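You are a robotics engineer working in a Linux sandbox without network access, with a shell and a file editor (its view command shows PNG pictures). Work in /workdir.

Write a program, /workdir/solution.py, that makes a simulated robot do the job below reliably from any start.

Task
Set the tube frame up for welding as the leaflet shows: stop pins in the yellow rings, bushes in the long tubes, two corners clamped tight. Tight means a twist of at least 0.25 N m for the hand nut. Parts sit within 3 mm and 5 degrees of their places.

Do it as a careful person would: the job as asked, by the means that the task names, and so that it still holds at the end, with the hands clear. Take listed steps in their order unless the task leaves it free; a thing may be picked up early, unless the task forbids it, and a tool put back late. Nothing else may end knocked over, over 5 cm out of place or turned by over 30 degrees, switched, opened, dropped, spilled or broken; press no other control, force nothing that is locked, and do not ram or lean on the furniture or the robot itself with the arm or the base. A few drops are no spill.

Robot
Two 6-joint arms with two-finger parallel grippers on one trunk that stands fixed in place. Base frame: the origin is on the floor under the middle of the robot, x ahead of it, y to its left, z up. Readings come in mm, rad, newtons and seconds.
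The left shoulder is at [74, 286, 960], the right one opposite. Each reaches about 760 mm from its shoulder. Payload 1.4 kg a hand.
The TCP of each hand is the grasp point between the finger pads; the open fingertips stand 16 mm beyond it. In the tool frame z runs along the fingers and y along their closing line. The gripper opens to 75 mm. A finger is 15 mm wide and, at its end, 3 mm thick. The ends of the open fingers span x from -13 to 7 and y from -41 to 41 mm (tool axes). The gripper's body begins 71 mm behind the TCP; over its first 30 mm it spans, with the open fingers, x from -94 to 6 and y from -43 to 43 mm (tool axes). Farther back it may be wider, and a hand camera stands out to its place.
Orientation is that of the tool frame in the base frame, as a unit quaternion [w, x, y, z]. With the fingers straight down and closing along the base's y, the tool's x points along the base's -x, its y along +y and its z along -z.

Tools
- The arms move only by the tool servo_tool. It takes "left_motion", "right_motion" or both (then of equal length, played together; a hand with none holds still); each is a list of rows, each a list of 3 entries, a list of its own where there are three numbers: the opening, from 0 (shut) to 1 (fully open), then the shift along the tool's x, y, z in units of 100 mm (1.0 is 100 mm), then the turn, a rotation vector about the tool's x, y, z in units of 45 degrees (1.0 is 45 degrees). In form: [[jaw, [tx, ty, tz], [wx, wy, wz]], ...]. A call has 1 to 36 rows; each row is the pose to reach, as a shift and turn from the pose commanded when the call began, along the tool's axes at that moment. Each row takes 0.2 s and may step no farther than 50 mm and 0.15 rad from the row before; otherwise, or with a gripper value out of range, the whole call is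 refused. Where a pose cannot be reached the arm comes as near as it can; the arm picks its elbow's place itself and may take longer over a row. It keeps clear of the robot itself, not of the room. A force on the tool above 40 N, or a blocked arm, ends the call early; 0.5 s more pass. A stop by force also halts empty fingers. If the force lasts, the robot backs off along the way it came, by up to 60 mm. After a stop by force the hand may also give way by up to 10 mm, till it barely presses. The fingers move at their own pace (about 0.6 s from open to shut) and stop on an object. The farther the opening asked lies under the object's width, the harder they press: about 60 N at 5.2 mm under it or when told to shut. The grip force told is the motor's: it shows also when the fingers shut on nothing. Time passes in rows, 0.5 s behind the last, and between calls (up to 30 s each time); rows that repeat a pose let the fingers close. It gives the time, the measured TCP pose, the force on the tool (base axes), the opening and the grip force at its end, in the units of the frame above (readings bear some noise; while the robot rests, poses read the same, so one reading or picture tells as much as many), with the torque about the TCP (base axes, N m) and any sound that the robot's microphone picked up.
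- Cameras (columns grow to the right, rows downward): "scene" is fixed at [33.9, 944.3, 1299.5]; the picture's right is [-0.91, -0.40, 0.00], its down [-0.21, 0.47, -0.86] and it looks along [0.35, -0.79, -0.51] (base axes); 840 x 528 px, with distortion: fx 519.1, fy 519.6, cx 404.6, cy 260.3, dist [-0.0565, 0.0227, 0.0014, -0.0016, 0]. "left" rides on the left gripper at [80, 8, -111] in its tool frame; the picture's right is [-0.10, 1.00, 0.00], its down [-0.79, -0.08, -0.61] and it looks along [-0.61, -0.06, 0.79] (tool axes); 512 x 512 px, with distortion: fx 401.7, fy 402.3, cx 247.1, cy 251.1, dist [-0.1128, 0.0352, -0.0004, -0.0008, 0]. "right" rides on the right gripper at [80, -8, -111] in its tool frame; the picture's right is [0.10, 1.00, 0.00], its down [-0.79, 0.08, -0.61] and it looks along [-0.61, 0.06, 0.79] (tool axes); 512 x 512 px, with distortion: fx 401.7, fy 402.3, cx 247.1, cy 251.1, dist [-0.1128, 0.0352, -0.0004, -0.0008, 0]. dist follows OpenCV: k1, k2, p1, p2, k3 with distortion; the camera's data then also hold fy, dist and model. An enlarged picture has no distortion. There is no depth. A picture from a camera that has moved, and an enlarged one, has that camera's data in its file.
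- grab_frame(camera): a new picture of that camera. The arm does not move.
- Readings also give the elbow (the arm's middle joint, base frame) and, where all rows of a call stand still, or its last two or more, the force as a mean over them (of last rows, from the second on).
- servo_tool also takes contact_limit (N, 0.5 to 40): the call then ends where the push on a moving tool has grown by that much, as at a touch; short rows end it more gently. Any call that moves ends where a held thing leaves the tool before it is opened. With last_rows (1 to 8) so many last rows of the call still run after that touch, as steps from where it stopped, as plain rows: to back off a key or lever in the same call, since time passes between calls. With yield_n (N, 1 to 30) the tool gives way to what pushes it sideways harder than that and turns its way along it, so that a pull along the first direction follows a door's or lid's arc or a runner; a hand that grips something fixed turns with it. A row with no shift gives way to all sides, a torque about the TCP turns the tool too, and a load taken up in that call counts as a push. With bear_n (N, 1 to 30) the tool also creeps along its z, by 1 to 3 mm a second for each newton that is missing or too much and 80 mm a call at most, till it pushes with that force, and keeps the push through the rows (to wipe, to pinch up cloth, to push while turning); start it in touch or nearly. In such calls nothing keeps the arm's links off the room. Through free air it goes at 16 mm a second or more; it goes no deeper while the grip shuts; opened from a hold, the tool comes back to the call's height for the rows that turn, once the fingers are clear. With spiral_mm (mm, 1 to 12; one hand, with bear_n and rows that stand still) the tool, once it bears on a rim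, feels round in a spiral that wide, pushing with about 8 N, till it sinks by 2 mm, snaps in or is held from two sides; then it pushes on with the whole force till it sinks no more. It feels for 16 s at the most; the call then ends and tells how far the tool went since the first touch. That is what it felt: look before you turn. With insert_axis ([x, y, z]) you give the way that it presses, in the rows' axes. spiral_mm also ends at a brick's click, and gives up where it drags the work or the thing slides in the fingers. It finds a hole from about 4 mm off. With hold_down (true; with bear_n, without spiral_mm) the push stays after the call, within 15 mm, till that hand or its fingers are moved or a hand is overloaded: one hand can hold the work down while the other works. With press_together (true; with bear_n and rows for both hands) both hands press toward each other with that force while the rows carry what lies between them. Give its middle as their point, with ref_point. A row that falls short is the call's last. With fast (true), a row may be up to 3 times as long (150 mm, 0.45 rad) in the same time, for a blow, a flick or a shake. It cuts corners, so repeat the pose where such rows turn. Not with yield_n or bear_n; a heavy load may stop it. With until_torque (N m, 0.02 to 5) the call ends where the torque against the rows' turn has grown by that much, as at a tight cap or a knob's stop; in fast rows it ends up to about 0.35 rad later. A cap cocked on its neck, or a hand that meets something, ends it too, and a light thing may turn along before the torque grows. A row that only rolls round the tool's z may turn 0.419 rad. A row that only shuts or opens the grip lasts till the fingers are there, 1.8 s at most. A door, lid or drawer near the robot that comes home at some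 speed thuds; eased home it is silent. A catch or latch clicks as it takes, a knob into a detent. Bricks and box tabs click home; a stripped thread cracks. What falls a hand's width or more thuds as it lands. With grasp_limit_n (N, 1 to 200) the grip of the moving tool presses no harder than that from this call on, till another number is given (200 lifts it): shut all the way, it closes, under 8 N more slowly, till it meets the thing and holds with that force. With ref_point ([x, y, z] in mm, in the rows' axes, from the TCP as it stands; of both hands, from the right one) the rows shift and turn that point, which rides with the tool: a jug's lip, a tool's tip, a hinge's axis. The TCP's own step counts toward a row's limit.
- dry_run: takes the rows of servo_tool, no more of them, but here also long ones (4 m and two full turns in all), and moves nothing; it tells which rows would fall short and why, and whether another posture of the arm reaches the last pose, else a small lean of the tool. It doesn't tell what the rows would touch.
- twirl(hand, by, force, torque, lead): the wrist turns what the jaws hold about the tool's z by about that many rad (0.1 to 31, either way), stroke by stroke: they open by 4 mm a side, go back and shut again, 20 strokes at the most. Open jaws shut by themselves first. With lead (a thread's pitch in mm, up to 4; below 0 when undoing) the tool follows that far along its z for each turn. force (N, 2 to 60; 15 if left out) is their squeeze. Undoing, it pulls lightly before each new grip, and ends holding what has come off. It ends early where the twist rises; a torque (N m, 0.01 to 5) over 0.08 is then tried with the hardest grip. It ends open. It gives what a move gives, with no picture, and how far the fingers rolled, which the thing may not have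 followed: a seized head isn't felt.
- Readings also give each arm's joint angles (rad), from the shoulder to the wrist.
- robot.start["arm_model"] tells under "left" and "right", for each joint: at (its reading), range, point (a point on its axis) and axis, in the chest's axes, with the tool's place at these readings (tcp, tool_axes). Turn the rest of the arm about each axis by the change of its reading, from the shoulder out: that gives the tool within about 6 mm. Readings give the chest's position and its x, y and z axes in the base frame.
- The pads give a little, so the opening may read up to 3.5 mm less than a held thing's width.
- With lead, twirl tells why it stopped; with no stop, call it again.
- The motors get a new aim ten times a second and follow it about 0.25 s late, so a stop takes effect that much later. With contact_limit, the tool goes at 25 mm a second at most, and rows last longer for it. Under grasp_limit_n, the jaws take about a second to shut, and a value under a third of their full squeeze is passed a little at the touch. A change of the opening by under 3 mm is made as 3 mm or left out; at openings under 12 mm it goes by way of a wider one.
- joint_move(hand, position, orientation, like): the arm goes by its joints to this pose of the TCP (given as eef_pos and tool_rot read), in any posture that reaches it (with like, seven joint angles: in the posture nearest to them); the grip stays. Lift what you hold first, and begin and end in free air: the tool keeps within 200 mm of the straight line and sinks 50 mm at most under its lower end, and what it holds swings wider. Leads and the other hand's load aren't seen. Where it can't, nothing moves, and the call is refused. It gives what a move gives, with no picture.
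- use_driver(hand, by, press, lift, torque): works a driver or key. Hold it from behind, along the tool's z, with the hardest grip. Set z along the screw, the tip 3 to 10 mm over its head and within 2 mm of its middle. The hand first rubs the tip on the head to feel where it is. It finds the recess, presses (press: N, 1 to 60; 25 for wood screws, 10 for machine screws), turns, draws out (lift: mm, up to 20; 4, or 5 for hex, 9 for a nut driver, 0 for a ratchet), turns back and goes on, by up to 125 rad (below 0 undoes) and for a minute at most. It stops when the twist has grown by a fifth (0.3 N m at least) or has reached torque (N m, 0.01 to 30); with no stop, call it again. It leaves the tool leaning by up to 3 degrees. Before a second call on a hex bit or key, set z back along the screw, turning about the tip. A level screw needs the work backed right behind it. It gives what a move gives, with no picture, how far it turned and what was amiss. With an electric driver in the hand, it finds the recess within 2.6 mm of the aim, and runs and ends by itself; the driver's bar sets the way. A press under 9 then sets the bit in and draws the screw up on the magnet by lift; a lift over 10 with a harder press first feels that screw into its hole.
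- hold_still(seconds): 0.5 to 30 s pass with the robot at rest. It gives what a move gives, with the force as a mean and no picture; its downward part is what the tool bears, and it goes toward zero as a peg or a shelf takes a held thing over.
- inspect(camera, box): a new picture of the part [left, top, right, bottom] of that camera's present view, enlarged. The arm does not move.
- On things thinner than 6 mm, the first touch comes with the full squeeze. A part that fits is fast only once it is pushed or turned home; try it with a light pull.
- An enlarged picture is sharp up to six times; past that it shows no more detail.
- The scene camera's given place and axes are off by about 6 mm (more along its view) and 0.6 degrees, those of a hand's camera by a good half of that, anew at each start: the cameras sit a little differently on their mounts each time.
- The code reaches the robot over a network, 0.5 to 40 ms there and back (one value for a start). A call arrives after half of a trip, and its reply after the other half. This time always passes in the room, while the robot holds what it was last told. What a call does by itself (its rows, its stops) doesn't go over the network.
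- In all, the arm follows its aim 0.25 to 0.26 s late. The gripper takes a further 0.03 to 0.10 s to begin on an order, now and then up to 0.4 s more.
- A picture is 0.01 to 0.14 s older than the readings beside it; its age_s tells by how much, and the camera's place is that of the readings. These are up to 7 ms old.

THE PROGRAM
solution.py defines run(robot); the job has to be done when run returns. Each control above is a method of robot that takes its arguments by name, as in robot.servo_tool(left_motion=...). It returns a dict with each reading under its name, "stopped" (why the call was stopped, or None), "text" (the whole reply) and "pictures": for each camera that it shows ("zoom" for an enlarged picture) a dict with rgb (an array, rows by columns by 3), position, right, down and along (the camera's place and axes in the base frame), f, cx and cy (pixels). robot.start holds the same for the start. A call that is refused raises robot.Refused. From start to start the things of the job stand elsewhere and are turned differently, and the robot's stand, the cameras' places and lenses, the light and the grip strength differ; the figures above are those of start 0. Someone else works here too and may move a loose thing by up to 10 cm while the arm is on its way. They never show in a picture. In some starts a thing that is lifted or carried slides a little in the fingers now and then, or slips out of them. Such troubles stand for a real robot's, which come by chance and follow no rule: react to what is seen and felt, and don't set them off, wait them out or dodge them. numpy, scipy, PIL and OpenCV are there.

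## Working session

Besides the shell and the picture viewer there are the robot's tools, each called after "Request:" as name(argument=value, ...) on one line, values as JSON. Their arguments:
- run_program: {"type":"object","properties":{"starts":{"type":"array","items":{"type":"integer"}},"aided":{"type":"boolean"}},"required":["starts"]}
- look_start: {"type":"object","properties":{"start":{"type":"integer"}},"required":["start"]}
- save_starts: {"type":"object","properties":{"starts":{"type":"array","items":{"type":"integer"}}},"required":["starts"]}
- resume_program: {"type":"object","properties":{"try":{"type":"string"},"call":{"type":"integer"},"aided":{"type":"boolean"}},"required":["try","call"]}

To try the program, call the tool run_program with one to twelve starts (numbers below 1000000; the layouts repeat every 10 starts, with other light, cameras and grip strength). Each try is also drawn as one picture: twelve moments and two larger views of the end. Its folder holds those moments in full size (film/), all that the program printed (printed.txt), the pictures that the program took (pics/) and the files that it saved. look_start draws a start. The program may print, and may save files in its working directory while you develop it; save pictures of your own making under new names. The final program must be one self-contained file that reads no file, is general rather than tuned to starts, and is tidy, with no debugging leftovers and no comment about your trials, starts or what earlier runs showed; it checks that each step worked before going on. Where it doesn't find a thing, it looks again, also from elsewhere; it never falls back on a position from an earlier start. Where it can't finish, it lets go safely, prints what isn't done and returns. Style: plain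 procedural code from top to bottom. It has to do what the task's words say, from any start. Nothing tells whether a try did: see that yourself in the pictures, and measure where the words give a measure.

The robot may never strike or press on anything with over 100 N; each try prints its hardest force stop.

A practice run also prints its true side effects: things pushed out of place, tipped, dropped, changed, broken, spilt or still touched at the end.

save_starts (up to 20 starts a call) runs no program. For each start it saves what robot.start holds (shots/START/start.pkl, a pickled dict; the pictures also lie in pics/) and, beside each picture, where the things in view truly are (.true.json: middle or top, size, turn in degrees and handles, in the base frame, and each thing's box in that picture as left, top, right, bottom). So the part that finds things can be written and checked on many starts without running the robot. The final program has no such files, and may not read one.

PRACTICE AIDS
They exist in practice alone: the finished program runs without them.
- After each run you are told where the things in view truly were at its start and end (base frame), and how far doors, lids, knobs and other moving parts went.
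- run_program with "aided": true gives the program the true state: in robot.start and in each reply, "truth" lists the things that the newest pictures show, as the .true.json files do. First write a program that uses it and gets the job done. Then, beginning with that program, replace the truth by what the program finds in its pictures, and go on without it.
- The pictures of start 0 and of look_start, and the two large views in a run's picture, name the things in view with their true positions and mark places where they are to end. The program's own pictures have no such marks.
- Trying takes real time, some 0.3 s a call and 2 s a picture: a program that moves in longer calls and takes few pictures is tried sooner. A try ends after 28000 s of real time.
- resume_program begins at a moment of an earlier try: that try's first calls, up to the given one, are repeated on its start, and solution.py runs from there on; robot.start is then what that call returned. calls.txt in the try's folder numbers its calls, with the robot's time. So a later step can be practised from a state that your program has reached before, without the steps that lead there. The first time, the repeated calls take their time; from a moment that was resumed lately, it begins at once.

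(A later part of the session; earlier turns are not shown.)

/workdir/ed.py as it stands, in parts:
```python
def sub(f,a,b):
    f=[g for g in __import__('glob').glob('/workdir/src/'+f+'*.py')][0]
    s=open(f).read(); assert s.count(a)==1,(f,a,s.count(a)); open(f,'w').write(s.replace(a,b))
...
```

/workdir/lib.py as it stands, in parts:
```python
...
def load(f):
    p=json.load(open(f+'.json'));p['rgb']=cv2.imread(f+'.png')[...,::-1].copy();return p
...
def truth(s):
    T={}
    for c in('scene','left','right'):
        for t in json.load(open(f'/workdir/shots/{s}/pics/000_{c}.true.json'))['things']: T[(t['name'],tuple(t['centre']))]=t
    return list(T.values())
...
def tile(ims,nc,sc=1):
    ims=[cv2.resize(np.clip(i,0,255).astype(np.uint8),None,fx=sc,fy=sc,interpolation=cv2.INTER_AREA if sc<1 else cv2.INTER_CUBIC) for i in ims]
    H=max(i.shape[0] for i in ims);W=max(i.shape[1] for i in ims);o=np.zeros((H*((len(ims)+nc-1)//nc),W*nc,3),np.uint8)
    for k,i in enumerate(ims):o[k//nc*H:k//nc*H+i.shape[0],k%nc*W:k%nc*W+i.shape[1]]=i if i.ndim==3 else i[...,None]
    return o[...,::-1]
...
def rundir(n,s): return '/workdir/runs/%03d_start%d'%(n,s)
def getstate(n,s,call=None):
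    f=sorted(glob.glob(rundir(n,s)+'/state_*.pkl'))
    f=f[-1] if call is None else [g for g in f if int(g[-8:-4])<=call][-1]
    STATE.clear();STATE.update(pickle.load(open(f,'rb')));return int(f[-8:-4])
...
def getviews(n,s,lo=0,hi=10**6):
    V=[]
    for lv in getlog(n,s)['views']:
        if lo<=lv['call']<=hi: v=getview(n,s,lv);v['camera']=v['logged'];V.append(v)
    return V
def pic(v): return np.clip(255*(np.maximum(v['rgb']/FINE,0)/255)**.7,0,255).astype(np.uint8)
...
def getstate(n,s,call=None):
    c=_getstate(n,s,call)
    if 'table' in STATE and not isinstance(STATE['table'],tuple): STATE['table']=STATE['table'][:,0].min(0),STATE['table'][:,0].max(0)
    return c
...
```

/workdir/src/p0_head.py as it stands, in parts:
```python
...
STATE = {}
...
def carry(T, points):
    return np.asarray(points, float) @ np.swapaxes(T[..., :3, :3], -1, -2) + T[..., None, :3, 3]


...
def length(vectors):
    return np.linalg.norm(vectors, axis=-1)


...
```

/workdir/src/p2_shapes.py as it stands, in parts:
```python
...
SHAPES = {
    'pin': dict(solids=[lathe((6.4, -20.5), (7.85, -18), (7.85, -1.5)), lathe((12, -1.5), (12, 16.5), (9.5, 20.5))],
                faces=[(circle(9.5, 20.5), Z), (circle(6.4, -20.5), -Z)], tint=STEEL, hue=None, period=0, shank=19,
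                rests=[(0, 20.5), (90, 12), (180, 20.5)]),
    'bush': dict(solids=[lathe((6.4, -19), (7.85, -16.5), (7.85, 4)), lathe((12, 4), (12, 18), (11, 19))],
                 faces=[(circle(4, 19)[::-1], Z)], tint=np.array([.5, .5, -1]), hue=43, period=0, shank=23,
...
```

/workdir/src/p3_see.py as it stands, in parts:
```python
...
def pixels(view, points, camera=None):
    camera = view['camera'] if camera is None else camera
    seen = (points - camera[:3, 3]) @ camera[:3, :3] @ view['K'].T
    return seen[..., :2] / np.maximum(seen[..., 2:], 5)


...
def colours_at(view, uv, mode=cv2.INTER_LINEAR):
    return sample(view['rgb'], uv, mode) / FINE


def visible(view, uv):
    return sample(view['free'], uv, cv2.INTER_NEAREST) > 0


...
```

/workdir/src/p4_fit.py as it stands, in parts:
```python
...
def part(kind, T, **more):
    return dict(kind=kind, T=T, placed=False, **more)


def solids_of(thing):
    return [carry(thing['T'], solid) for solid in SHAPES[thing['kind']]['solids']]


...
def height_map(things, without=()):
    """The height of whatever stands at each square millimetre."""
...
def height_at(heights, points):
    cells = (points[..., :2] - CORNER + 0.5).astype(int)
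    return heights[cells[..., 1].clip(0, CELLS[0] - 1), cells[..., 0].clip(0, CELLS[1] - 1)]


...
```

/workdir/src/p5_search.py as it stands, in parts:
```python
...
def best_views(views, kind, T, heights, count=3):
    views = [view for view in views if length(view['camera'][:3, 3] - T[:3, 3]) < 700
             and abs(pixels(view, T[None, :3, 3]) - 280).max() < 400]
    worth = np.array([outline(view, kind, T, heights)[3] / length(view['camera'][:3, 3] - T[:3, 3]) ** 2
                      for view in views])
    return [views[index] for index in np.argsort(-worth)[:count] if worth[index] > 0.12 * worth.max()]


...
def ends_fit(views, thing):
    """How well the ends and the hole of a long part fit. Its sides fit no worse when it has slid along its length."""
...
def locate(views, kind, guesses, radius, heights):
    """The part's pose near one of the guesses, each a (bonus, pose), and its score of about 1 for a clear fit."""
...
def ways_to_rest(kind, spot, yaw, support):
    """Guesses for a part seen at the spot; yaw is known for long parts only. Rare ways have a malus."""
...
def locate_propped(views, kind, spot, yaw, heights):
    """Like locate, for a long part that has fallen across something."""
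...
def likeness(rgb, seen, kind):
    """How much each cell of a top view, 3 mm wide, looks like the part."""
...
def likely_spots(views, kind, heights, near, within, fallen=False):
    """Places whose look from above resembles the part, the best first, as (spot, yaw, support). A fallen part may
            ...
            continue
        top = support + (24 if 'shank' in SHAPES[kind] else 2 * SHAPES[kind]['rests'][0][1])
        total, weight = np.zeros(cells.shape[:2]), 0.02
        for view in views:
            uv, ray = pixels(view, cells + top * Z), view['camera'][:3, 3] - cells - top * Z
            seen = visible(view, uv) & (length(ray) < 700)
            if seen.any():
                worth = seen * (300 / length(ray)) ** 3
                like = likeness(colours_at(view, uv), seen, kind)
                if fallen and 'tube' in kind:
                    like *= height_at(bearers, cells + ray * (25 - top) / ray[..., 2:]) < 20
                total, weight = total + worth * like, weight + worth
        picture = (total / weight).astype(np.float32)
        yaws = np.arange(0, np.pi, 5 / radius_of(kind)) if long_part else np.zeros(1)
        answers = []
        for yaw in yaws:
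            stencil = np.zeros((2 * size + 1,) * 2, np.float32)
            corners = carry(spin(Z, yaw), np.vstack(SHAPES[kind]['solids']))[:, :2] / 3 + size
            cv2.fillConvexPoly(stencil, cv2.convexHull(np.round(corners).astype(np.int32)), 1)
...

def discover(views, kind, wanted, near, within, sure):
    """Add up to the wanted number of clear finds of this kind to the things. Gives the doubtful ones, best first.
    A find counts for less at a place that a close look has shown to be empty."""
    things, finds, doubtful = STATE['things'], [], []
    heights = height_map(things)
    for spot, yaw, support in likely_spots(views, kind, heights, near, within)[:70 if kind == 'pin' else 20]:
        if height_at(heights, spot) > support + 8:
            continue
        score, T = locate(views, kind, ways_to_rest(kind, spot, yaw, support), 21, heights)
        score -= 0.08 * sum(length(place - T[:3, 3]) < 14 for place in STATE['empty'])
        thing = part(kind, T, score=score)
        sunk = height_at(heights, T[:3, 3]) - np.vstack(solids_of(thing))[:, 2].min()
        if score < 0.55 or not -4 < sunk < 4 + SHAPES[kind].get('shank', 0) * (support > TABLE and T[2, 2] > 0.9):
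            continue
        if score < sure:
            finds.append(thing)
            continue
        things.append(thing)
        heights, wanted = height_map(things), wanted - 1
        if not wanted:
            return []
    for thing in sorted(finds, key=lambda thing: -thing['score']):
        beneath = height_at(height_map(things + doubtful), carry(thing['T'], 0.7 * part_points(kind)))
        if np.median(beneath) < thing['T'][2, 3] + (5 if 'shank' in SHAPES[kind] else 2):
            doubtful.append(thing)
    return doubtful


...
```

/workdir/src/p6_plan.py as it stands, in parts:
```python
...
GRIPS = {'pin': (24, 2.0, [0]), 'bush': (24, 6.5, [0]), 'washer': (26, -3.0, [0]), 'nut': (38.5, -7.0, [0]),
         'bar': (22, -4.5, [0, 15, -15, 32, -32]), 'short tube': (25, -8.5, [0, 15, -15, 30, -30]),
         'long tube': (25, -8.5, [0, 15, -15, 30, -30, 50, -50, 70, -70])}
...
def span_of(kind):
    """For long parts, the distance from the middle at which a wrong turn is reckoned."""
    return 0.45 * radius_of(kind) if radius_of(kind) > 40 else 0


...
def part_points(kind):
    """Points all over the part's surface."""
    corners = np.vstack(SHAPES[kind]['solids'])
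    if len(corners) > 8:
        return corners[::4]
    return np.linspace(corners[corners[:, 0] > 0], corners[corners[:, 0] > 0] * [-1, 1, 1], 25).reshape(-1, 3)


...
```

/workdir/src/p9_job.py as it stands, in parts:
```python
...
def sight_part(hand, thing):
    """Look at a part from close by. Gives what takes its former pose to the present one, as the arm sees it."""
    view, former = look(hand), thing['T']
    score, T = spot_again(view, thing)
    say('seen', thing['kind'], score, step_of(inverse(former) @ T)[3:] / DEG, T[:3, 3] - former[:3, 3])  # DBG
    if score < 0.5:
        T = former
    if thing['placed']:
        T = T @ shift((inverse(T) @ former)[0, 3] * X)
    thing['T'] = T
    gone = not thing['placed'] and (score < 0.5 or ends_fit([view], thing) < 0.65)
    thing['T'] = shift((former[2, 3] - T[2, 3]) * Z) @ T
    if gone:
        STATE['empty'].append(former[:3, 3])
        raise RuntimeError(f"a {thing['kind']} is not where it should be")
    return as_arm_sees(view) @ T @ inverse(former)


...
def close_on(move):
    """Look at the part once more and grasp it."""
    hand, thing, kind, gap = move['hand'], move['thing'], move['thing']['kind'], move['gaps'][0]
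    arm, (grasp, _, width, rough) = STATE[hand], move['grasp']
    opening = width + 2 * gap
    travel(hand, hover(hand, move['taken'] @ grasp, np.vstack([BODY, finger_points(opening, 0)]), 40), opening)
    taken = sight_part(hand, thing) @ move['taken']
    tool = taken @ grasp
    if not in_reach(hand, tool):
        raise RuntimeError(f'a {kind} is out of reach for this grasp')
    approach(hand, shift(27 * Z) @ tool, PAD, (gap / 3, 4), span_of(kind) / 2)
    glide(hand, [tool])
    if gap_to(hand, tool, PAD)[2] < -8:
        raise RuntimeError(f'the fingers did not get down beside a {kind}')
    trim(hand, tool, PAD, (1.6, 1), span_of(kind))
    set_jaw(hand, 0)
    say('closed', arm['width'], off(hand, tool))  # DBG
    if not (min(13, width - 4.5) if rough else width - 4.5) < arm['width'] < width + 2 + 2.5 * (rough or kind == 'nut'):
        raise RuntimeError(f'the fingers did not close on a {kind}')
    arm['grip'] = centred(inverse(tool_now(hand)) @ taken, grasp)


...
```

```bash
cd /workdir; python3 - <<'E'
from lib import *
T=pickle.load(open('/workdir/runs/025_start32/truth.pkl','rb'))
seen={}
for c in sorted(T):
    if c<660:
        t=T[c]; t=t['things'] if isinstance(t,dict) else t or []
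        for x in t:
            if 'pin' not in x['name']:
                k=(x['name'],tuple(np.round((np.array(x['centre'])-[530,50,774])/4)*4),x['tilt'],tuple(x['size']))
                seen.setdefault(k,[]).append(c)
for k,v in seen.items(): print(k[0],[int(a) for a in k[1]],k[2],k[3],v[0],v[-1])
getstate(25,32,563)
for t in STATE['things']: print(t['kind'],t['T'][:3,3].round(),t['T'][2,2].round(1),round(t.get('score',0),2))
V=getviews(25,32,560,600)
cv2.imwrite('/tmp/m.png',tile([pic(v) for v in V][:6],3,.7))
E
```

```text
long tube [60, 280, -24] 0 (274.0, 25.0, 25.0) 0 657
long tube [-24, 224, -24] 0 (274.0, 25.0, 25.0) 0 631
short tube [128, 424, -24] 0 (174.0, 25.0, 25.0) 0 657
short tube [-100, 384, -24] 0 (174.0, 25.0, 25.0) 0 657
bronze bush [8, -416, -16] 0 (24.0, 24.0, 38.0) 0 445
clamp bar [40, -552, -28] 0 (100.0, 22.0, 14.0) 0 657
thick washer [-56, -496, -32] 0 (26.0, 26.0, 9.0) 0 657
bronze bush [-8, -324, -16] 0 (24.0, 24.0, 38.0) 0 657
bronze bush [-56, -332, -16] 180 (24.0, 24.0, 38.0) 449 565
bronze bush [-76, 24, 40] 91 (24.0, 24.0, 38.0) 580 580
bronze bush [-80, 28, 12] 79 (24.0, 24.0, 38.0) 588 657
long tube [8, 144, 12] 180 (274.0, 25.0, 25.0) 643 657
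leaflet [232. -60. -28.] 1.0 0.95
rack [  96. -342.  -19.] 1.0 0.92
long tube [ 58. 280. -22.] 1.0 1.01
long tube [-26. 227. -22.] 1.0 0.89
short tube [126. 425. -22.] 1.0 0.88
short tube [-100.  384.  -22.] 1.0 0.96
bar [  41. -552.  -27.] 1.0 0.97
bar [-155. -416.  -27.] 1.0 0.96
nut [-177. -344.  -19.] 1.0 0.97
nut [-194.  -29.  -19.] 1.0 0.97
bush [   7. -417.  -15.] 1.0 0.96
bush [ -10. -325.  -15.] 1.0 0.96
washer [ -55. -496.  -30.] 1.0 0.97
washer [ 261. -405.  -30.] 1.0 0.88
pin [-100. -100.    2.] 1.0 0.93
pin [ 100. -100.    2.] 1.0 0.91
pin [ -50. -150.    2.] 1.0 0.88
pin [-100.  100.    2.] 1.0 0.86
pin [ 50. 150.   2.] 1.0 0.82
pin [  50. -150.    2.] 1.0 0.87
pin [-50. 150.   2.] 1.0 0.81
pin [ -56. -332.  -14.] -1.0 0.79
```

View /tmp/m.png

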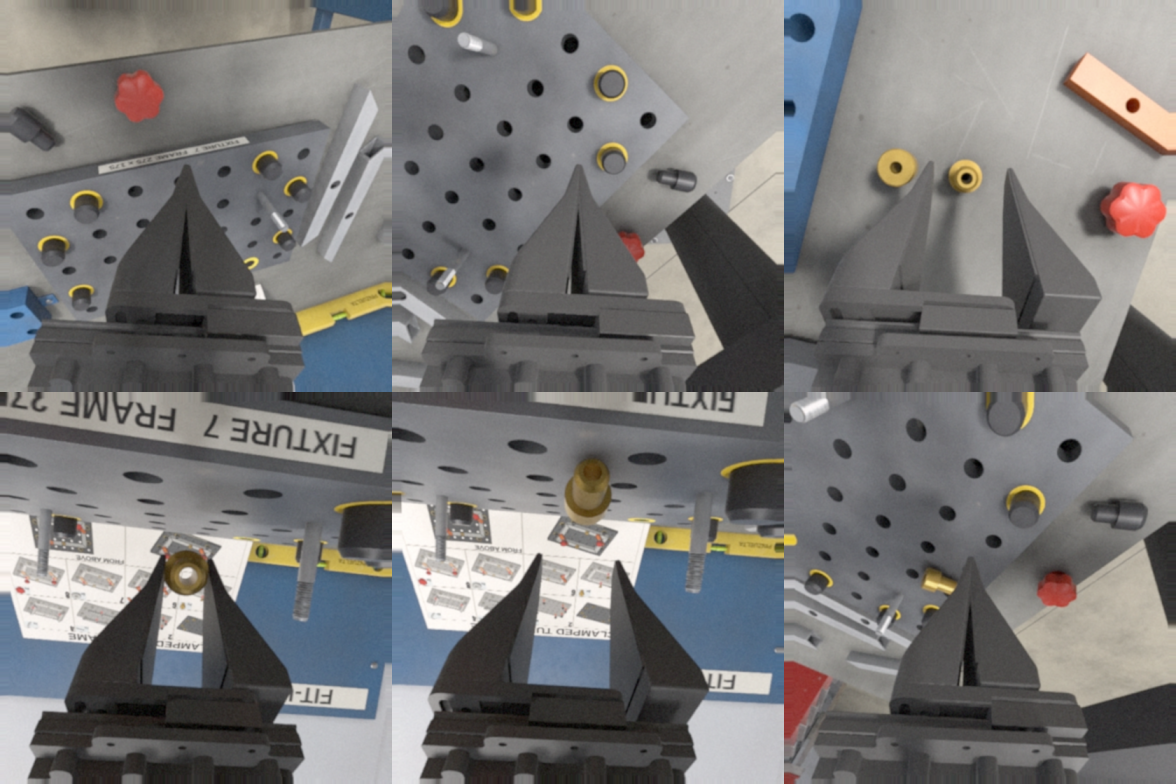

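```bash
cd /workdir; cat ed.py; cat > t89.py <<'E'
from lib import *
def sat(views,thing):
    kind,T=thing['kind'],thing['T'];S=[np.ones((1,3))]
    for view in best_views(views,kind,T,None):
        uv=pixels(view,carry(T,0.6*part_points(kind)));S.append(colours_at(view,uv)[visible(view,uv)])
    rgb=np.median(np.vstack(S),0);return np.ptp(rgb)/rgb.max()
R={}
for n,ss in((24,range(70,80)),(25,range(30,40)),(23,range(60,70))):
  for s in ss:
    f=sorted(glob.glob(rundir(n,s)+'/state_*.pkl'))[0];c=getstate(n,s,int(f[-8:-4]))
    V=getviews(n,s,c-40,c)
    for t in STATE['things']:
        if t['kind'] in GRIPS:R.setdefault(t['kind'],[]).append(sat(V,t))
for k,v in R.items():print(k,np.percentile(v,[0,5,50,95,100]),np.sort(v)[-4:])
getstate(25,32,563);print(sat(getviews(25,32,527,563),STATE['things'][-1]))
E
python3 t89.py; cat t82.py t84.py t85.py t87.py
```

```text
def sub(f,a,b):
    f=[g for g in __import__('glob').glob('/workdir/src/'+f+'*.py')][0]
    s=open(f).read(); assert s.count(a)==1,(f,a,s.count(a)); open(f,'w').write(s.replace(a,b))
def cut(f,a,z,b):
    f=[g for g in __import__('glob').glob('/workdir/src/'+f+'*.py')][0]
    s=open(f).read(); assert s.count(a)==1,(f,a,s.count(a)); i=s.index(a); j=s.index(z,i+1) if z else len(s); open(f,'w').write(s[:i]+b+s[j:])
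long tube [0.01 0.01 0.05 0.13 0.15] [0.13 0.13 0.13 0.15]
short tube [0.   0.01 0.04 0.11 0.13] [0.11 0.12 0.12 0.13]
bar [0.48 0.5  0.71 0.8  0.82] [0.8  0.8  0.81 0.82]
nut [0.49 0.54 0.68 0.76 0.78] [0.76 0.76 0.76 0.78]
bush [0.52 0.58 0.65 0.71 0.73] [0.71 0.71 0.72 0.73]
washer [0.   0.01 0.05 0.12 0.14] [0.12 0.13 0.13 0.14]
pin [0.01 0.02 0.07 0.16 0.24] [0.19 0.2  0.22 0.24]
0.7306338028169014
# data set of drops
from lib import *
import re
n=int(sys.argv[1]);D=[]
for s in map(int,sys.argv[2:]):
    L=open(rundir(n,s)+'/log.txt').read().split('\n');TR=pickle.load(open(rundir(n,s)+'/truth.pkl','rb'));O=np.array([*PLATE[s%10],774.])
    def truths(lo,hi):
        out=[]
        for c in sorted(TR):
            if lo<c<=hi:
                for t in (TR[c]['things'] if isinstance(TR[c],dict) else TR[c] or []):
                    p=t['centre']-O;out=[o for o in out if o['name']!=t['name'] or length(o['p']-p)>6]+[dict(t,p=p)]
        return out
    call=lambda l:int(l.split()[0][1:])
    for i,l in enumerate(L):
        if 'DROPPED' not in l: continue
        c=call(l);mv=[x for x in L[:i] if ' MOVE ' in x][-1];m=re.match(r'\[(\d+) .*MOVE (long tube|short tube|bar) \[([^\]]*)\]',mv);kind=m[2]
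        nxt=[x for x in L[i:] if ' MOVE ' in x or ' DRAG ' in x];end=call(nxt[0]) if nxt else 9999
        rev=[x for x in L[i:] if 'REVIEWED' in x]
        if not rev: continue
        getstate(n,s,int(m[1]));p=np.array(m[3].split(),float);t=min(STATE['things'],key=lambda t:length(t['T'][:3,3]-p));forget(t)
        before=truths(0,c);after=truths(c,end)
        mine=[o for o in after if o['name'].endswith(kind)]
        pre=[o for o in truths(max(0,int(m[1])-400),c) if o['name'].endswith(kind)]
        tool=np.array(re.search(r'DROPPED [a-z ]*\[([^\]]*)\]',l)[1].split(),float)
        others=[t for t in STATE['things'] if t['kind']==kind]
        mine=sorted(mine,key=lambda o:-min([length(o['p'][:2]-t['T'][:2,3]) for t in others]+[60])+0.05*length(o['p'][:2]-tool[:2]))
        if not mine: print(s,c,'no truth');continue
        tr=mine[0]
        getS=dict(STATE)
        getstate(n,s,call(rev[0]));f=[t for t in STATE['things'] if t['kind']==kind];f=min(f,key=lambda t:length(t['T'][:3,3]-tr['p']),default=None)
        tl=min(tr['tilt'],180-tr['tilt']);ht=tr['foot_top_z'][1]-tr['foot_top_z'][0]
        cls='flat' if tl<2 else 'side' if abs(tl-90)<2 and ht<27 else 'TILT'
        e=length(f['T'][:3,3]-tr['p']) if f else 999
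        ft=np.degrees(np.arccos(abs(f['T'][2,2]).clip(0,1))) if f else 0
        ok=e<4 and abs(ft-tl)<4
        D.append(dict(s=s,c=c,end=end,kind=kind,tr=tr,after=after,tool=tool,S=getS,cls=cls))
        print(s,c,kind[:5],cls,tr['p'].astype(int),'tilt',tr['tilt'],'h',ht,'|','ok' if ok else 'none' if e>60 else 'off %.0f %.0fdeg %.2f'%(e,ft,f.get('score',0)),call(rev[0])-c)
pickle.dump(D,open('/tmp/drops%d.pkl'%n,'wb'))
import collections;print(collections.Counter((d['kind'],d['cls']) for d in D))
# clean the data set, cache the views
from lib import *
D=pickle.load(open('/tmp/drops25.pkl','rb'));out=[]
for d in D:
    tr=d['tr']
    if tr['p'][2]<-100 or (d['s'],d['c']) in ((30,1353),(30,765),(34,1449),(35,1197),(39,1197),(37,1017),(31,661)): continue
    S=d['S'];STATE.clear();STATE.update(S);things=[]
    for t in S['things']:
        if span_of(t['kind']) and t['kind'] in GRIPS:
            near=[o for o in d['after'] if o['name'].endswith(t['kind']) and o is not tr and length(o['p'][:2]-t['T'][:2,3])<40]
            if near and length(near[0]['p']-t['T'][:3,3])>6:
                o=near[0];t['T']=shift(o['p'])@spin(Z,o['yaw']*DEG)@spin(X,o['tilt']*DEG)
            elif not near and length(tr['p'][:2]-t['T'][:2,3])<40: continue
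        things.append(t)
    S['things']=things
    extra=[o for o in d['after'] if o is not tr and o['p'][2]>-100 and kind_of(o['name']) in ('long tube','short tube','bar') and not any(t['kind']==kind_of(o['name']) and length(t['T'][:2,3]-o['p'][:2])<20 for t in things)]
    d['clutter']=len(extra)
    out.append(d)
pickle.dump(out,open('/tmp/drops.pkl','wb'));print(len(out),sum(d['clutter']>0 for d in out))
from lib import *
D=pickle.load(open('/tmp/drops.pkl','rb'))[int(sys.argv[1])::2]
for d in D:
    if d['cls']=='flat' and (d['s'],d['c']) not in ((31,552),(31,865),(34,920),(39,1083)): continue
    STATE.clear();STATE.update(d['S']);V=getviews(25,d['s'],d['c'],d['end'])[:3];tr=d['tr'];k=d['kind']
    H=height_map(STATE['things']);t0=time.time();C=likely_spots(V,k,H,d['tool'],150,True);u=spin(Z,tr['yaw']*DEG)[:3,0];r=[]
    for i,(spot,yaw,sup) in enumerate(C[:20]):
        e=spot-tr['p'];a,b,y=e@u,e@np.cross(Z,u),(np.degrees(yaw)-tr['yaw']+90)%180-90
        if abs(a)<50 and abs(b)<25 and abs(y)<12: r.append('#%d %.0f/%.0f/%.0f s%d'%(i,a,b,y,sup))
    print(d['s'],d['c'],k[:5],d['cls'],'clut',d['clutter'],'dist %.0f'%length((tr['p']-d['tool'])[:2]),len(C),r[:4],'%.1fs'%(time.time()-t0))
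from lib import *
D=pickle.load(open('/tmp/drops.pkl','rb'));ims=[]
_f=cv2.filter2D;P=[]
def f2(p,*a):
    if not P or P[-1] is not p: P.append(p)
    return _f(p,*a)
cv2.filter2D=f2
for s,c in ((35,643),(36,697),(32,1244),(30,626)):
    d=[d for d in D if (d['s'],d['c'])==(s,c)][0];P.clear()
    STATE.clear();STATE.update(d['S']);V=getviews(25,d['s'],d['c'],d['end'])[:3]
    C=likely_spots(V,d['kind'],height_map(STATE['things']),d['tool'],150,True)
    for p,sup in zip(P,(TABLE,-17,0,13,25)):
        im=cv2.resize(np.dstack([p]*3)*255,None,fx=2,fy=2).clip(0,255).astype(np.uint8).copy()
        px=lambda q:(int((q[0]+270)/1.5),int((q[1]+690)/1.5))
        for spot,yaw,su in C[:15]:
            if su==sup: u=spin(Z,yaw)[:3,0]*30;cv2.line(im,px(spot-u),px(spot+u),(255,0,0),1)
        cv2.circle(im,px(d['tr']['p']),3,(0,255,0),-1)
        ims.append(im[340:580,60:300])
cv2.imwrite('/tmp/m.png',tile(ims,5,0.85))
```

```bash
cd /workdir; python3 - <<'E'
from ed import *
sub('p5','''def discover(views, kind, wanted, near, within, sure):''','''def has_its_colour(views, thing):
    """Whether a find is grey or coloured as its kind is. A bush has nearly the outline of a pin."""
    kind, T, colours = thing['kind'], thing['T'], [np.ones((1, 3))]
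    for view in best_views(views, kind, T, None):
        uv = pixels(view, carry(T, 0.6 * part_points(kind)))
        colours.append(colours_at(view, uv)[visible(view, uv)])
    rgb = np.median(np.vstack(colours), 0)
    return np.ptp(rgb) < 0.38 * rgb.max() if SHAPES[kind]['hue'] is None else np.ptp(rgb) > 0.2 * rgb.max()


def times_missed(T):
    """How often a close look or a grasp has found nothing at this place."""
    return sum(length(place - T[:3, 3]) < 14 for place in STATE['empty'])


def discover(views, kind, wanted, near, within, sure):''')
sub('p5','''0.08 * sum(length(place - T[:3, 3]) < 14 for place in STATE['empty'])''','''0.08 * times_missed(T)''')
sub('p5','''        if score < sure:
            finds.append(thing)''','''        if not has_its_colour(views, thing):
            continue
        if score < sure:
            finds.append(thing)''')
sub('p9','''    """Look at a part from close by. Gives what takes its former pose to the present one, as the arm sees it."""''',
'''    """Look at a part from close by. Gives what takes its former pose to the present one, as the arm sees it. The
    hand's shadow can hide a dark part, so a faint outline will do for one that other views have found here again."""''')
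sub('p9','''    gone = not thing['placed'] and (score < 0.5 or ends_fit([view], thing) < 0.65)
''','''    least = 0.15 if times_missed(former) and not span_of(thing['kind']) else 0.5
    gone = not thing['placed'] and (score < least or ends_fit([view], thing) < 0.65)
''')
sub('p9','''    if not (min(13, width - 4.5) if rough else width - 4.5) < arm['width'] < width + 2 + 2.5 * (rough or kind == 'nut'):
''','''    least, most = min(13 if rough else 99, width - 4.5), width + (4.5 if rough or kind == 'nut' else 2)
    if arm['width'] < 5:
        STATE['empty'].append(thing['T'][:3, 3])
    if not least < arm['width'] < most:
''')
E
grep -n "rack" src/p5_search.py src/p8_look.py | head; cat > t90.py <<'E'
from lib import *
for n,s in ((24,70),(24,71),(24,72),(24,73),(24,74),(24,75),(24,76),(24,77),(24,78),(24,79),(25,30),(25,31),(25,32),(25,33),(25,34),(25,35),(25,36),(25,37),(25,38),(25,39)):
    f=sorted(glob.glob(rundir(n,s)+'/state_*.pkl'))[0];c=getstate(n,s,int(f[-8:-4]))
    V=getviews(n,s,0,c)
    print(s,[t['kind'] for t in STATE['things'] if t['kind']!='leaflet' and not has_its_colour(V,t)],end=' ')
E
python3 t90.py
```

```text
src/p5_search.py:1:BEARERS = ('rack', 'long tube', 'short tube')
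src/p8_look.py:5:PARTS = {'rack': 1, 'long tube': 2, 'short tube': 2, 'bar': 2, 'nut': 2, 'bush': 2, 'washer': 2, 'pin': 8}
70 [] 71 [] 72 [] 73 [] 74 [] 75 [] 76 [] 77 [] 78 [] 79 [] 30 [] 31 [] 32 [] 33 [] 34 [] 35 [] 36 [] 37 [] 38 [] 39 [] 
```

```bash
cd /workdir; python3 - <<'E'
from ed import *
sub('p5','''                like = likeness(colours_at(view, uv), seen, kind)
                if fallen and 'tube' in kind:
''','''                rgb = colours_at(view, uv)
                if fallen and 'tube' in kind:
                    rgb = cv2.morphologyEx(rgb, cv2.MORPH_CLOSE, cv2.getStructuringElement(cv2.MORPH_ELLIPSE, (7, 7)))
                like = likeness(rgb, seen, kind)
                if fallen and 'tube' in kind:
''')
E
(python3 t85.py 0 > /tmp/a0.txt & python3 t85.py 1 > /tmp/a1.txt; wait); cat /tmp/a0.txt /tmp/a1.txt | cut -c1-130
```

```text
30 626 short TILT clut 0 dist 72 294 ['#0 -49/3/-0 s13', '#1 -16/2/-0 s13', '#2 -19/2/-4 s25', '#4 -43/-1/3 s0'] 1.3s
30 868 short TILT clut 0 dist 84 325 ['#0 -1/1/-0 s0', '#1 20/1/-0 s0', '#2 -22/1/-0 s0', '#3 42/1/-0 s0'] 1.3s
31 426 long  TILT clut 0 dist 73 346 ['#0 24/9/-7 s0', '#1 -0/11/-7 s0', '#2 16/3/-3 s-17', '#3 48/6/-3 s0'] 1.9s
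31 552 short flat clut 0 dist 31 331 ['#0 7/-2/-0 s25', '#1 2/5/-3 s13', '#2 23/1/-3 s13', '#3 28/-3/-3 s25'] 1.3s
31 865 short flat clut 2 dist 12 261 ['#0 -13/1/-3 s13', '#1 11/-0/-3 s13', '#2 -16/-2/-7 s0', '#3 8/-3/-3 s0'] 1.3s
31 1244 bar TILT clut 2 dist 61 135 ['#0 -39/20/-2 s-17', '#1 -24/13/-2 s-34', '#2 -3/10/-8 s-17', '#3 -48/23/-2 s0'] 1.3s
32 1244 short side clut 1 dist 31 346 ['#6 1/1/1 s0', '#12 23/1/1 s0', '#19 24/-5/1 s13'] 1.2s
33 358 long  side clut 0 dist 48 346 ['#0 16/0/-1 s0', '#1 -8/-0/-1 s0', '#2 39/-1/-1 s0', '#3 -31/2/-1 s0'] 1.9s
33 536 long  TILT clut 0 dist 77 341 ['#0 -21/-5/8 s0', '#1 2/0/5 s0', '#3 -44/-7/8 s0', '#4 25/3/5 s0'] 1.9s
35 643 short TILT clut 0 dist 48 342 ['#0 -37/-2/0 s0', '#1 -47/-3/0 s13', '#2 -5/-1/0 s13', '#3 -14/-2/0 s0'] 1.3s
37 835 short TILT clut 1 dist 28 360 ['#2 -12/-11/11 s0', '#3 9/-7/11 s0', '#6 -15/-8/5 s13', '#7 19/-5/2 s13'] 1.3s
37 1111 bar side clut 1 dist 84 112 ['#0 1/-0/-2 s-34', '#1 4/-6/5 s-17', '#2 10/-12/5 s0', '#3 -20/0/5 s-34'] 1.2s
38 625 short TILT clut 0 dist 94 320 ['#0 -1/3/1 s0', '#1 -7/3/1 s13', '#2 -10/3/1 s25', '#3 5/3/1 s-17'] 1.3s
38 807 short TILT clut 1 dist 97 344 ['#0 17/2/1 s-17', '#1 18/-4/1 s0', '#4 7/6/4 s-34', '#5 -4/0/4 s-17'] 1.3s
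38 1223 bar side clut 1 dist 13 99 ['#0 -3/1/5 s0', '#1 5/2/5 s13', '#2 -29/0/5 s0', '#3 23/2/5 s0'] 1.3s
39 800 short side clut 0 dist 81 339 ['#1 -17/-0/-2 s0', '#2 8/-1/-2 s0', '#4 -6/-12/7 s-17', '#5 31/-1/1 s0'] 1.3s
39 1021 bar TILT clut 0 dist 75 99 ['#0 -2/-1/3 s-34', '#1 -25/-1/3 s-34', '#2 22/1/3 s-34', '#3 -18/6/3 s-17'] 1.2s
30 663 short TILT clut 0 dist 6 265 ['#0 -25/-1/3 s0', '#1 -4/1/0 s0', '#2 -46/1/3 s0', '#3 -34/-4/11 s13'] 1.3s
31 362 long  side clut 0 dist 19 338 ['#0 7/-2/2 s0', '#1 13/-8/2 s13', '#2 1/7/-2 s-17', '#3 -14/-2/-0 s0'] 1.9s
31 777 short TILT clut 1 dist 30 360 ['#0 3/0/6 s13', '#1 4/6/3 s25', '#2 -1/-5/6 s0', '#4 -19/-2/6 s13'] 1.3s
32 707 long  side clut 0 dist 41 357 ['#0 -4/-1/2 s0', '#1 -28/-1/2 s0', '#2 20/-1/-2 s0', '#4 44/-1/-2 s0'] 1.9s
32 1137 short side clut 1 dist 27 331 ['#2 -4/1/1 s0', '#7 17/-2/1 s0', '#8 -1/-11/1 s-17', '#10 -25/-2/1 s0'] 1.3s
33 431 long  side clut 0 dist 114 321 ['#0 1/2/0 s-34', '#1 29/2/0 s-34', '#2 -26/1/0 s-34', '#3 1/21/0 s-17'] 1.9s
33 628 long  side clut 0 dist 132 346 ['#3 -19/1/1 s-34', '#5 -44/1/-1 s-34', '#6 2/1/1 s-34', '#13 -27/12/3 s-17'] 1.9s
33 912 short side clut 0 dist 61 237 ['#0 -1/-1/-0 s0', '#1 20/-0/-0 s0', '#2 -22/2/-0 s0', '#3 -2/-7/-0 s13'] 1.3s
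33 1021 short side clut 0 dist 68 245 ['#0 -14/-0/1 s-34', '#1 7/-1/-2 s-34', '#2 -35/1/4 s-34', '#3 -25/-10/4 s-17'] 1.3s
34 345 long  side clut 0 dist 52 352 ['#0 30/-1/-2 s-17', '#1 -3/-1/0 s0', '#2 9/-2/-2 s-17', '#3 21/-0/0 s0'] 1.9s
34 454 long  TILT clut 0 dist 113 278 ['#0 17/-2/2 s0', '#1 38/-1/2 s0', '#2 -4/-4/4 s0', '#3 23/3/-0 s-17'] 1.9s
34 920 short flat clut 0 dist 176 180 [] 1.2s
34 1415 bar TILT clut 0 dist 71 125 ['#1 14/7/-2 s-17', '#2 15/1/4 s-34', '#3 36/3/4 s-34', '#4 -27/1/4 s-34'] 1.2s
35 598 short TILT clut 0 dist 89 340 ['#3 0/3/3 s0', '#6 -9/1/3 s13', '#12 5/8/3 s-17', '#15 -11/-3/3 s25'] 1.3s
35 702 short TILT clut 2 dist 68 336 [] 1.3s
35 1098 bar TILT clut 1 dist 81 125 ['#0 -1/-1/-2 s0', '#1 3/1/3 s-17', '#2 -23/1/-2 s0', '#3 21/-2/-2 s0'] 1.2s
36 697 short TILT clut 0 dist 68 315 ['#0 -34/-0/4 s0', '#1 -38/-4/7 s13', '#2 -41/-6/7 s25', '#3 -14/3/0 s-17'] 1.3s
37 762 short TILT clut 0 dist 36 263 ['#0 9/13/5 s25', '#1 30/13/2 s25', '#2 -13/10/8 s25', '#3 5/4/5 s13'] 1.3s
37 1069 bar TILT clut 1 dist 61 119 ['#3 17/-6/-7 s13', '#13 38/-8/-7 s13'] 1.3s
38 683 short TILT clut 0 dist 25 331 ['#0 -22/1/6 s0', '#1 4/-0/6 s0', '#2 -18/1/-4 s13', '#3 -50/-0/2 s0'] 1.3s
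38 1172 bar TILT clut 1 dist 25 164 ['#0 -0/2/-1 s13', '#1 -3/-2/-1 s0', '#2 6/3/-1 s25', '#3 -6/-2/-1 s-17'] 1.2s
39 1083 bar flat clut 0 dist 96 107 ['#0 7/2/-0 s-34', '#1 18/8/-0 s-17', '#2 28/1/-0 s-34', '#3 49/18/-0 s13'] 1.2s
```

```bash
cd /workdir; cat > t91.py <<'E'
from lib import *
D=pickle.load(open('/tmp/drops.pkl','rb'))[int(sys.argv[1])::2];R=[]
for n,d in enumerate(D):
    if d['cls']=='flat' and n%3: continue
    STATE.clear();STATE.update(d['S']);V=getviews(25,d['s'],d['c'],d['end'])[:3];tr=d['tr'];k=d['kind']
    H=height_map(STATE['things']);t0=time.time();F=[]
    for i,(spot,yaw,sup) in enumerate(likely_spots(V,k,H,d['tool'],150)[:10]):
        if height_at(H,spot)>sup+8: continue
        sc,T=locate(V,k,ways_to_rest(k,spot,yaw,sup),21,H);sunk=height_at(H,T[:3,3])-np.vstack(solids_of(part(k,T)))[:,2].min()
        if -4<sunk<4:F.append(('a',i,sc,ends_fit(V,part(k,T)),T))
    t1=time.time()
    for i,(spot,yaw,sup) in enumerate(likely_spots(V,k,H,d['tool'],150,True)[:10]):
        sc,T=locate_propped(V,k,spot,yaw,H);F.append(('b',i,sc,ends_fit(V,part(k,T)),T))
    R.append((d['s'],d['c'],k,d['cls'],d['clutter'],tr,F,t1-t0,time.time()-t1))
    pickle.dump(R,open('/tmp/f%s.pkl'%sys.argv[1],'wb'))
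E
cat > t92.py <<'E'
from lib import *
R=pickle.load(open('/tmp/f0.pkl','rb'))+pickle.load(open('/tmp/f1.pkl','rb'));import collections;C=collections.Counter()
for s,c,k,cls,cl,tr,F,ta,tb in R:
    def err(T):
        tl=min(tr['tilt'],180-tr['tilt']);return length(T[:3,3]-tr['p']),abs(np.degrees(np.arccos(min(1,abs(T[2,2]))))-tl)
    good=lambda f:err(f[4])[0]<5 and err(f[4])[1]<8
    key=lambda f:f[2]+0.4*f[3]+0.05*(f[0]=='a')
    b=max(F,key=key);a=max([f for f in F if f[0]=='a'],key=lambda f:f[2],default=None);g=max([f for f in F if good(f)],key=key,default=None)
    sh=lambda f:'-' if f is None else '%s%d %.2f e%.2f (%.0f %.0f)'%(f[0],f[1],f[2],f[3],*err(f[4]))
    C[cls,good(b),a is not None and good(a)]+=1
    if cls=='TILT' or not good(b) or b[0]=='b':print(s,c,k[:5],cls,cl,'OK ' if good(b) else 'BAD',sh(b),'| old',sh(a),'' if good(b) else '| good '+sh(g),'%.0fs'%tb)
print(sorted(C.items()))
E
export OMP_NUM_THREADS=1; time (python3 t91.py 0 & python3 t91.py 1; wait); python3 t92.py
```

```text
30 626 short TILT 0 OK  b9 1.00 e0.87 (1 0) | old a3 0.79 e0.08 (146 14)  5s
30 868 short TILT 0 OK  b6 1.01 e0.90 (1 0) | old a7 0.50 e0.41 (42 88)  4s
31 426 long  TILT 0 OK  b4 1.01 e1.02 (0 1) | old a8 0.61 e1.00 (70 72)  6s
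31 552 short flat 0 OK  b0 1.02 e1.02 (1 0) | old a4 0.66 e0.10 (143 0)  5s
31 1244 bar TILT 2 OK  b7 0.63 e0.93 (2 1) | old a0 0.44 e0.69 (29 79)  2s
33 536 long  TILT 0 OK  b4 1.03 e0.97 (3 0) | old a8 0.72 e0.87 (44 4)  6s
33 1323 bar flat 0 BAD b9 0.94 e1.00 (523 8) | old a0 0.88 e0.83 (524 0) | good - 2s
35 643 short TILT 0 OK  b6 0.99 e0.98 (1 0) | old a0 0.81 e0.29 (109 13)  5s
37 673 short flat 0 OK  b7 0.91 e0.75 (4 1) | old a0 0.87 e0.48 (3 0)  5s
37 835 short TILT 1 OK  b6 1.03 e1.00 (0 0) | old a2 0.94 e0.91 (125 77)  5s
38 625 short TILT 0 OK  b6 0.98 e0.99 (0 0) | old a7 0.79 e0.26 (17 17)  5s
38 807 short TILT 1 BAD b9 1.02 e1.06 (252 1) | old a7 0.91 e0.83 (247 3) | good b8 1.00 e0.71 (1 0) 5s
39 1021 bar TILT 0 OK  a0 0.95 e1.00 (3 2) | old a0 0.95 e1.00 (3 2)  2s
30 663 short TILT 0 OK  b1 0.95 e0.81 (0 1) | old a0 0.47 e0.18 (39 42)  5s
30 1267 bar flat 0 BAD a0 0.93 e1.00 (108 0) | old a0 0.93 e1.00 (108 0) | good a4 0.74 e0.75 (0 0) 2s
31 777 short TILT 1 OK  b7 1.02 e0.87 (0 0) | old a0 0.80 e0.96 (151 17)  5s
33 1378 bar flat 0 BAD a2 0.94 e1.00 (617 0) | old a2 0.94 e1.00 (617 0) | good - 2s
34 454 long  TILT 0 OK  b7 1.00 e0.88 (1 0) | old a1 0.98 e0.51 (3 0)  6s
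34 1415 bar TILT 0 BAD b5 0.96 e1.00 (114 14) | old a1 0.50 e0.16 (34 16) | good - 2s
35 598 short TILT 0 OK  b6 0.98 e1.02 (2 4) | old a4 0.46 e0.08 (104 16)  5s
35 702 short TILT 2 BAD b3 0.94 e0.85 (16 3) | old a3 0.67 e0.47 (28 12) | good - 4s
35 1098 bar TILT 1 OK  b0 0.74 e0.62 (1 1) | old a1 0.63 e0.09 (20 4)  2s
36 697 short TILT 0 OK  b5 0.99 e0.91 (1 0) | old a2 0.50 e0.12 (70 81)  5s
37 762 short TILT 0 OK  b7 1.02 e0.99 (1 1) | old a5 0.23 e0.55 (49 24)  5s
37 1069 bar TILT 1 OK  b3 0.97 e1.00 (1 1) | old a0 0.63 e0.35 (20 22)  2s
38 683 short TILT 0 OK  b0 1.01 e0.93 (1 0) | old a1 0.54 e-0.10 (21 86)  5s
38 1172 bar TILT 1 OK  b7 0.95 e1.00 (0 1) | old a0 0.78 e0.43 (13 23)  2s
39 955 bar flat 0 BAD a0 0.94 e1.00 (588 90) | old a0 0.94 e1.00 (588 90) | good - 2s
[(('TILT', np.False_, np.False_), 3), (('TILT', np.True_, np.False_), 17), (('TILT', np.True_, np.True_), 2), (('flat', np.False_, np.False_), 4), (('flat', np.True_, np.False_), 2), (('flat', np.True_, np.True_), 18), (('side', np.True_, np.False_), 1), (('side', np.True_, np.True_), 12)]
real	3m59.694s
user	7m9.695s
sys	0m2.998s
```

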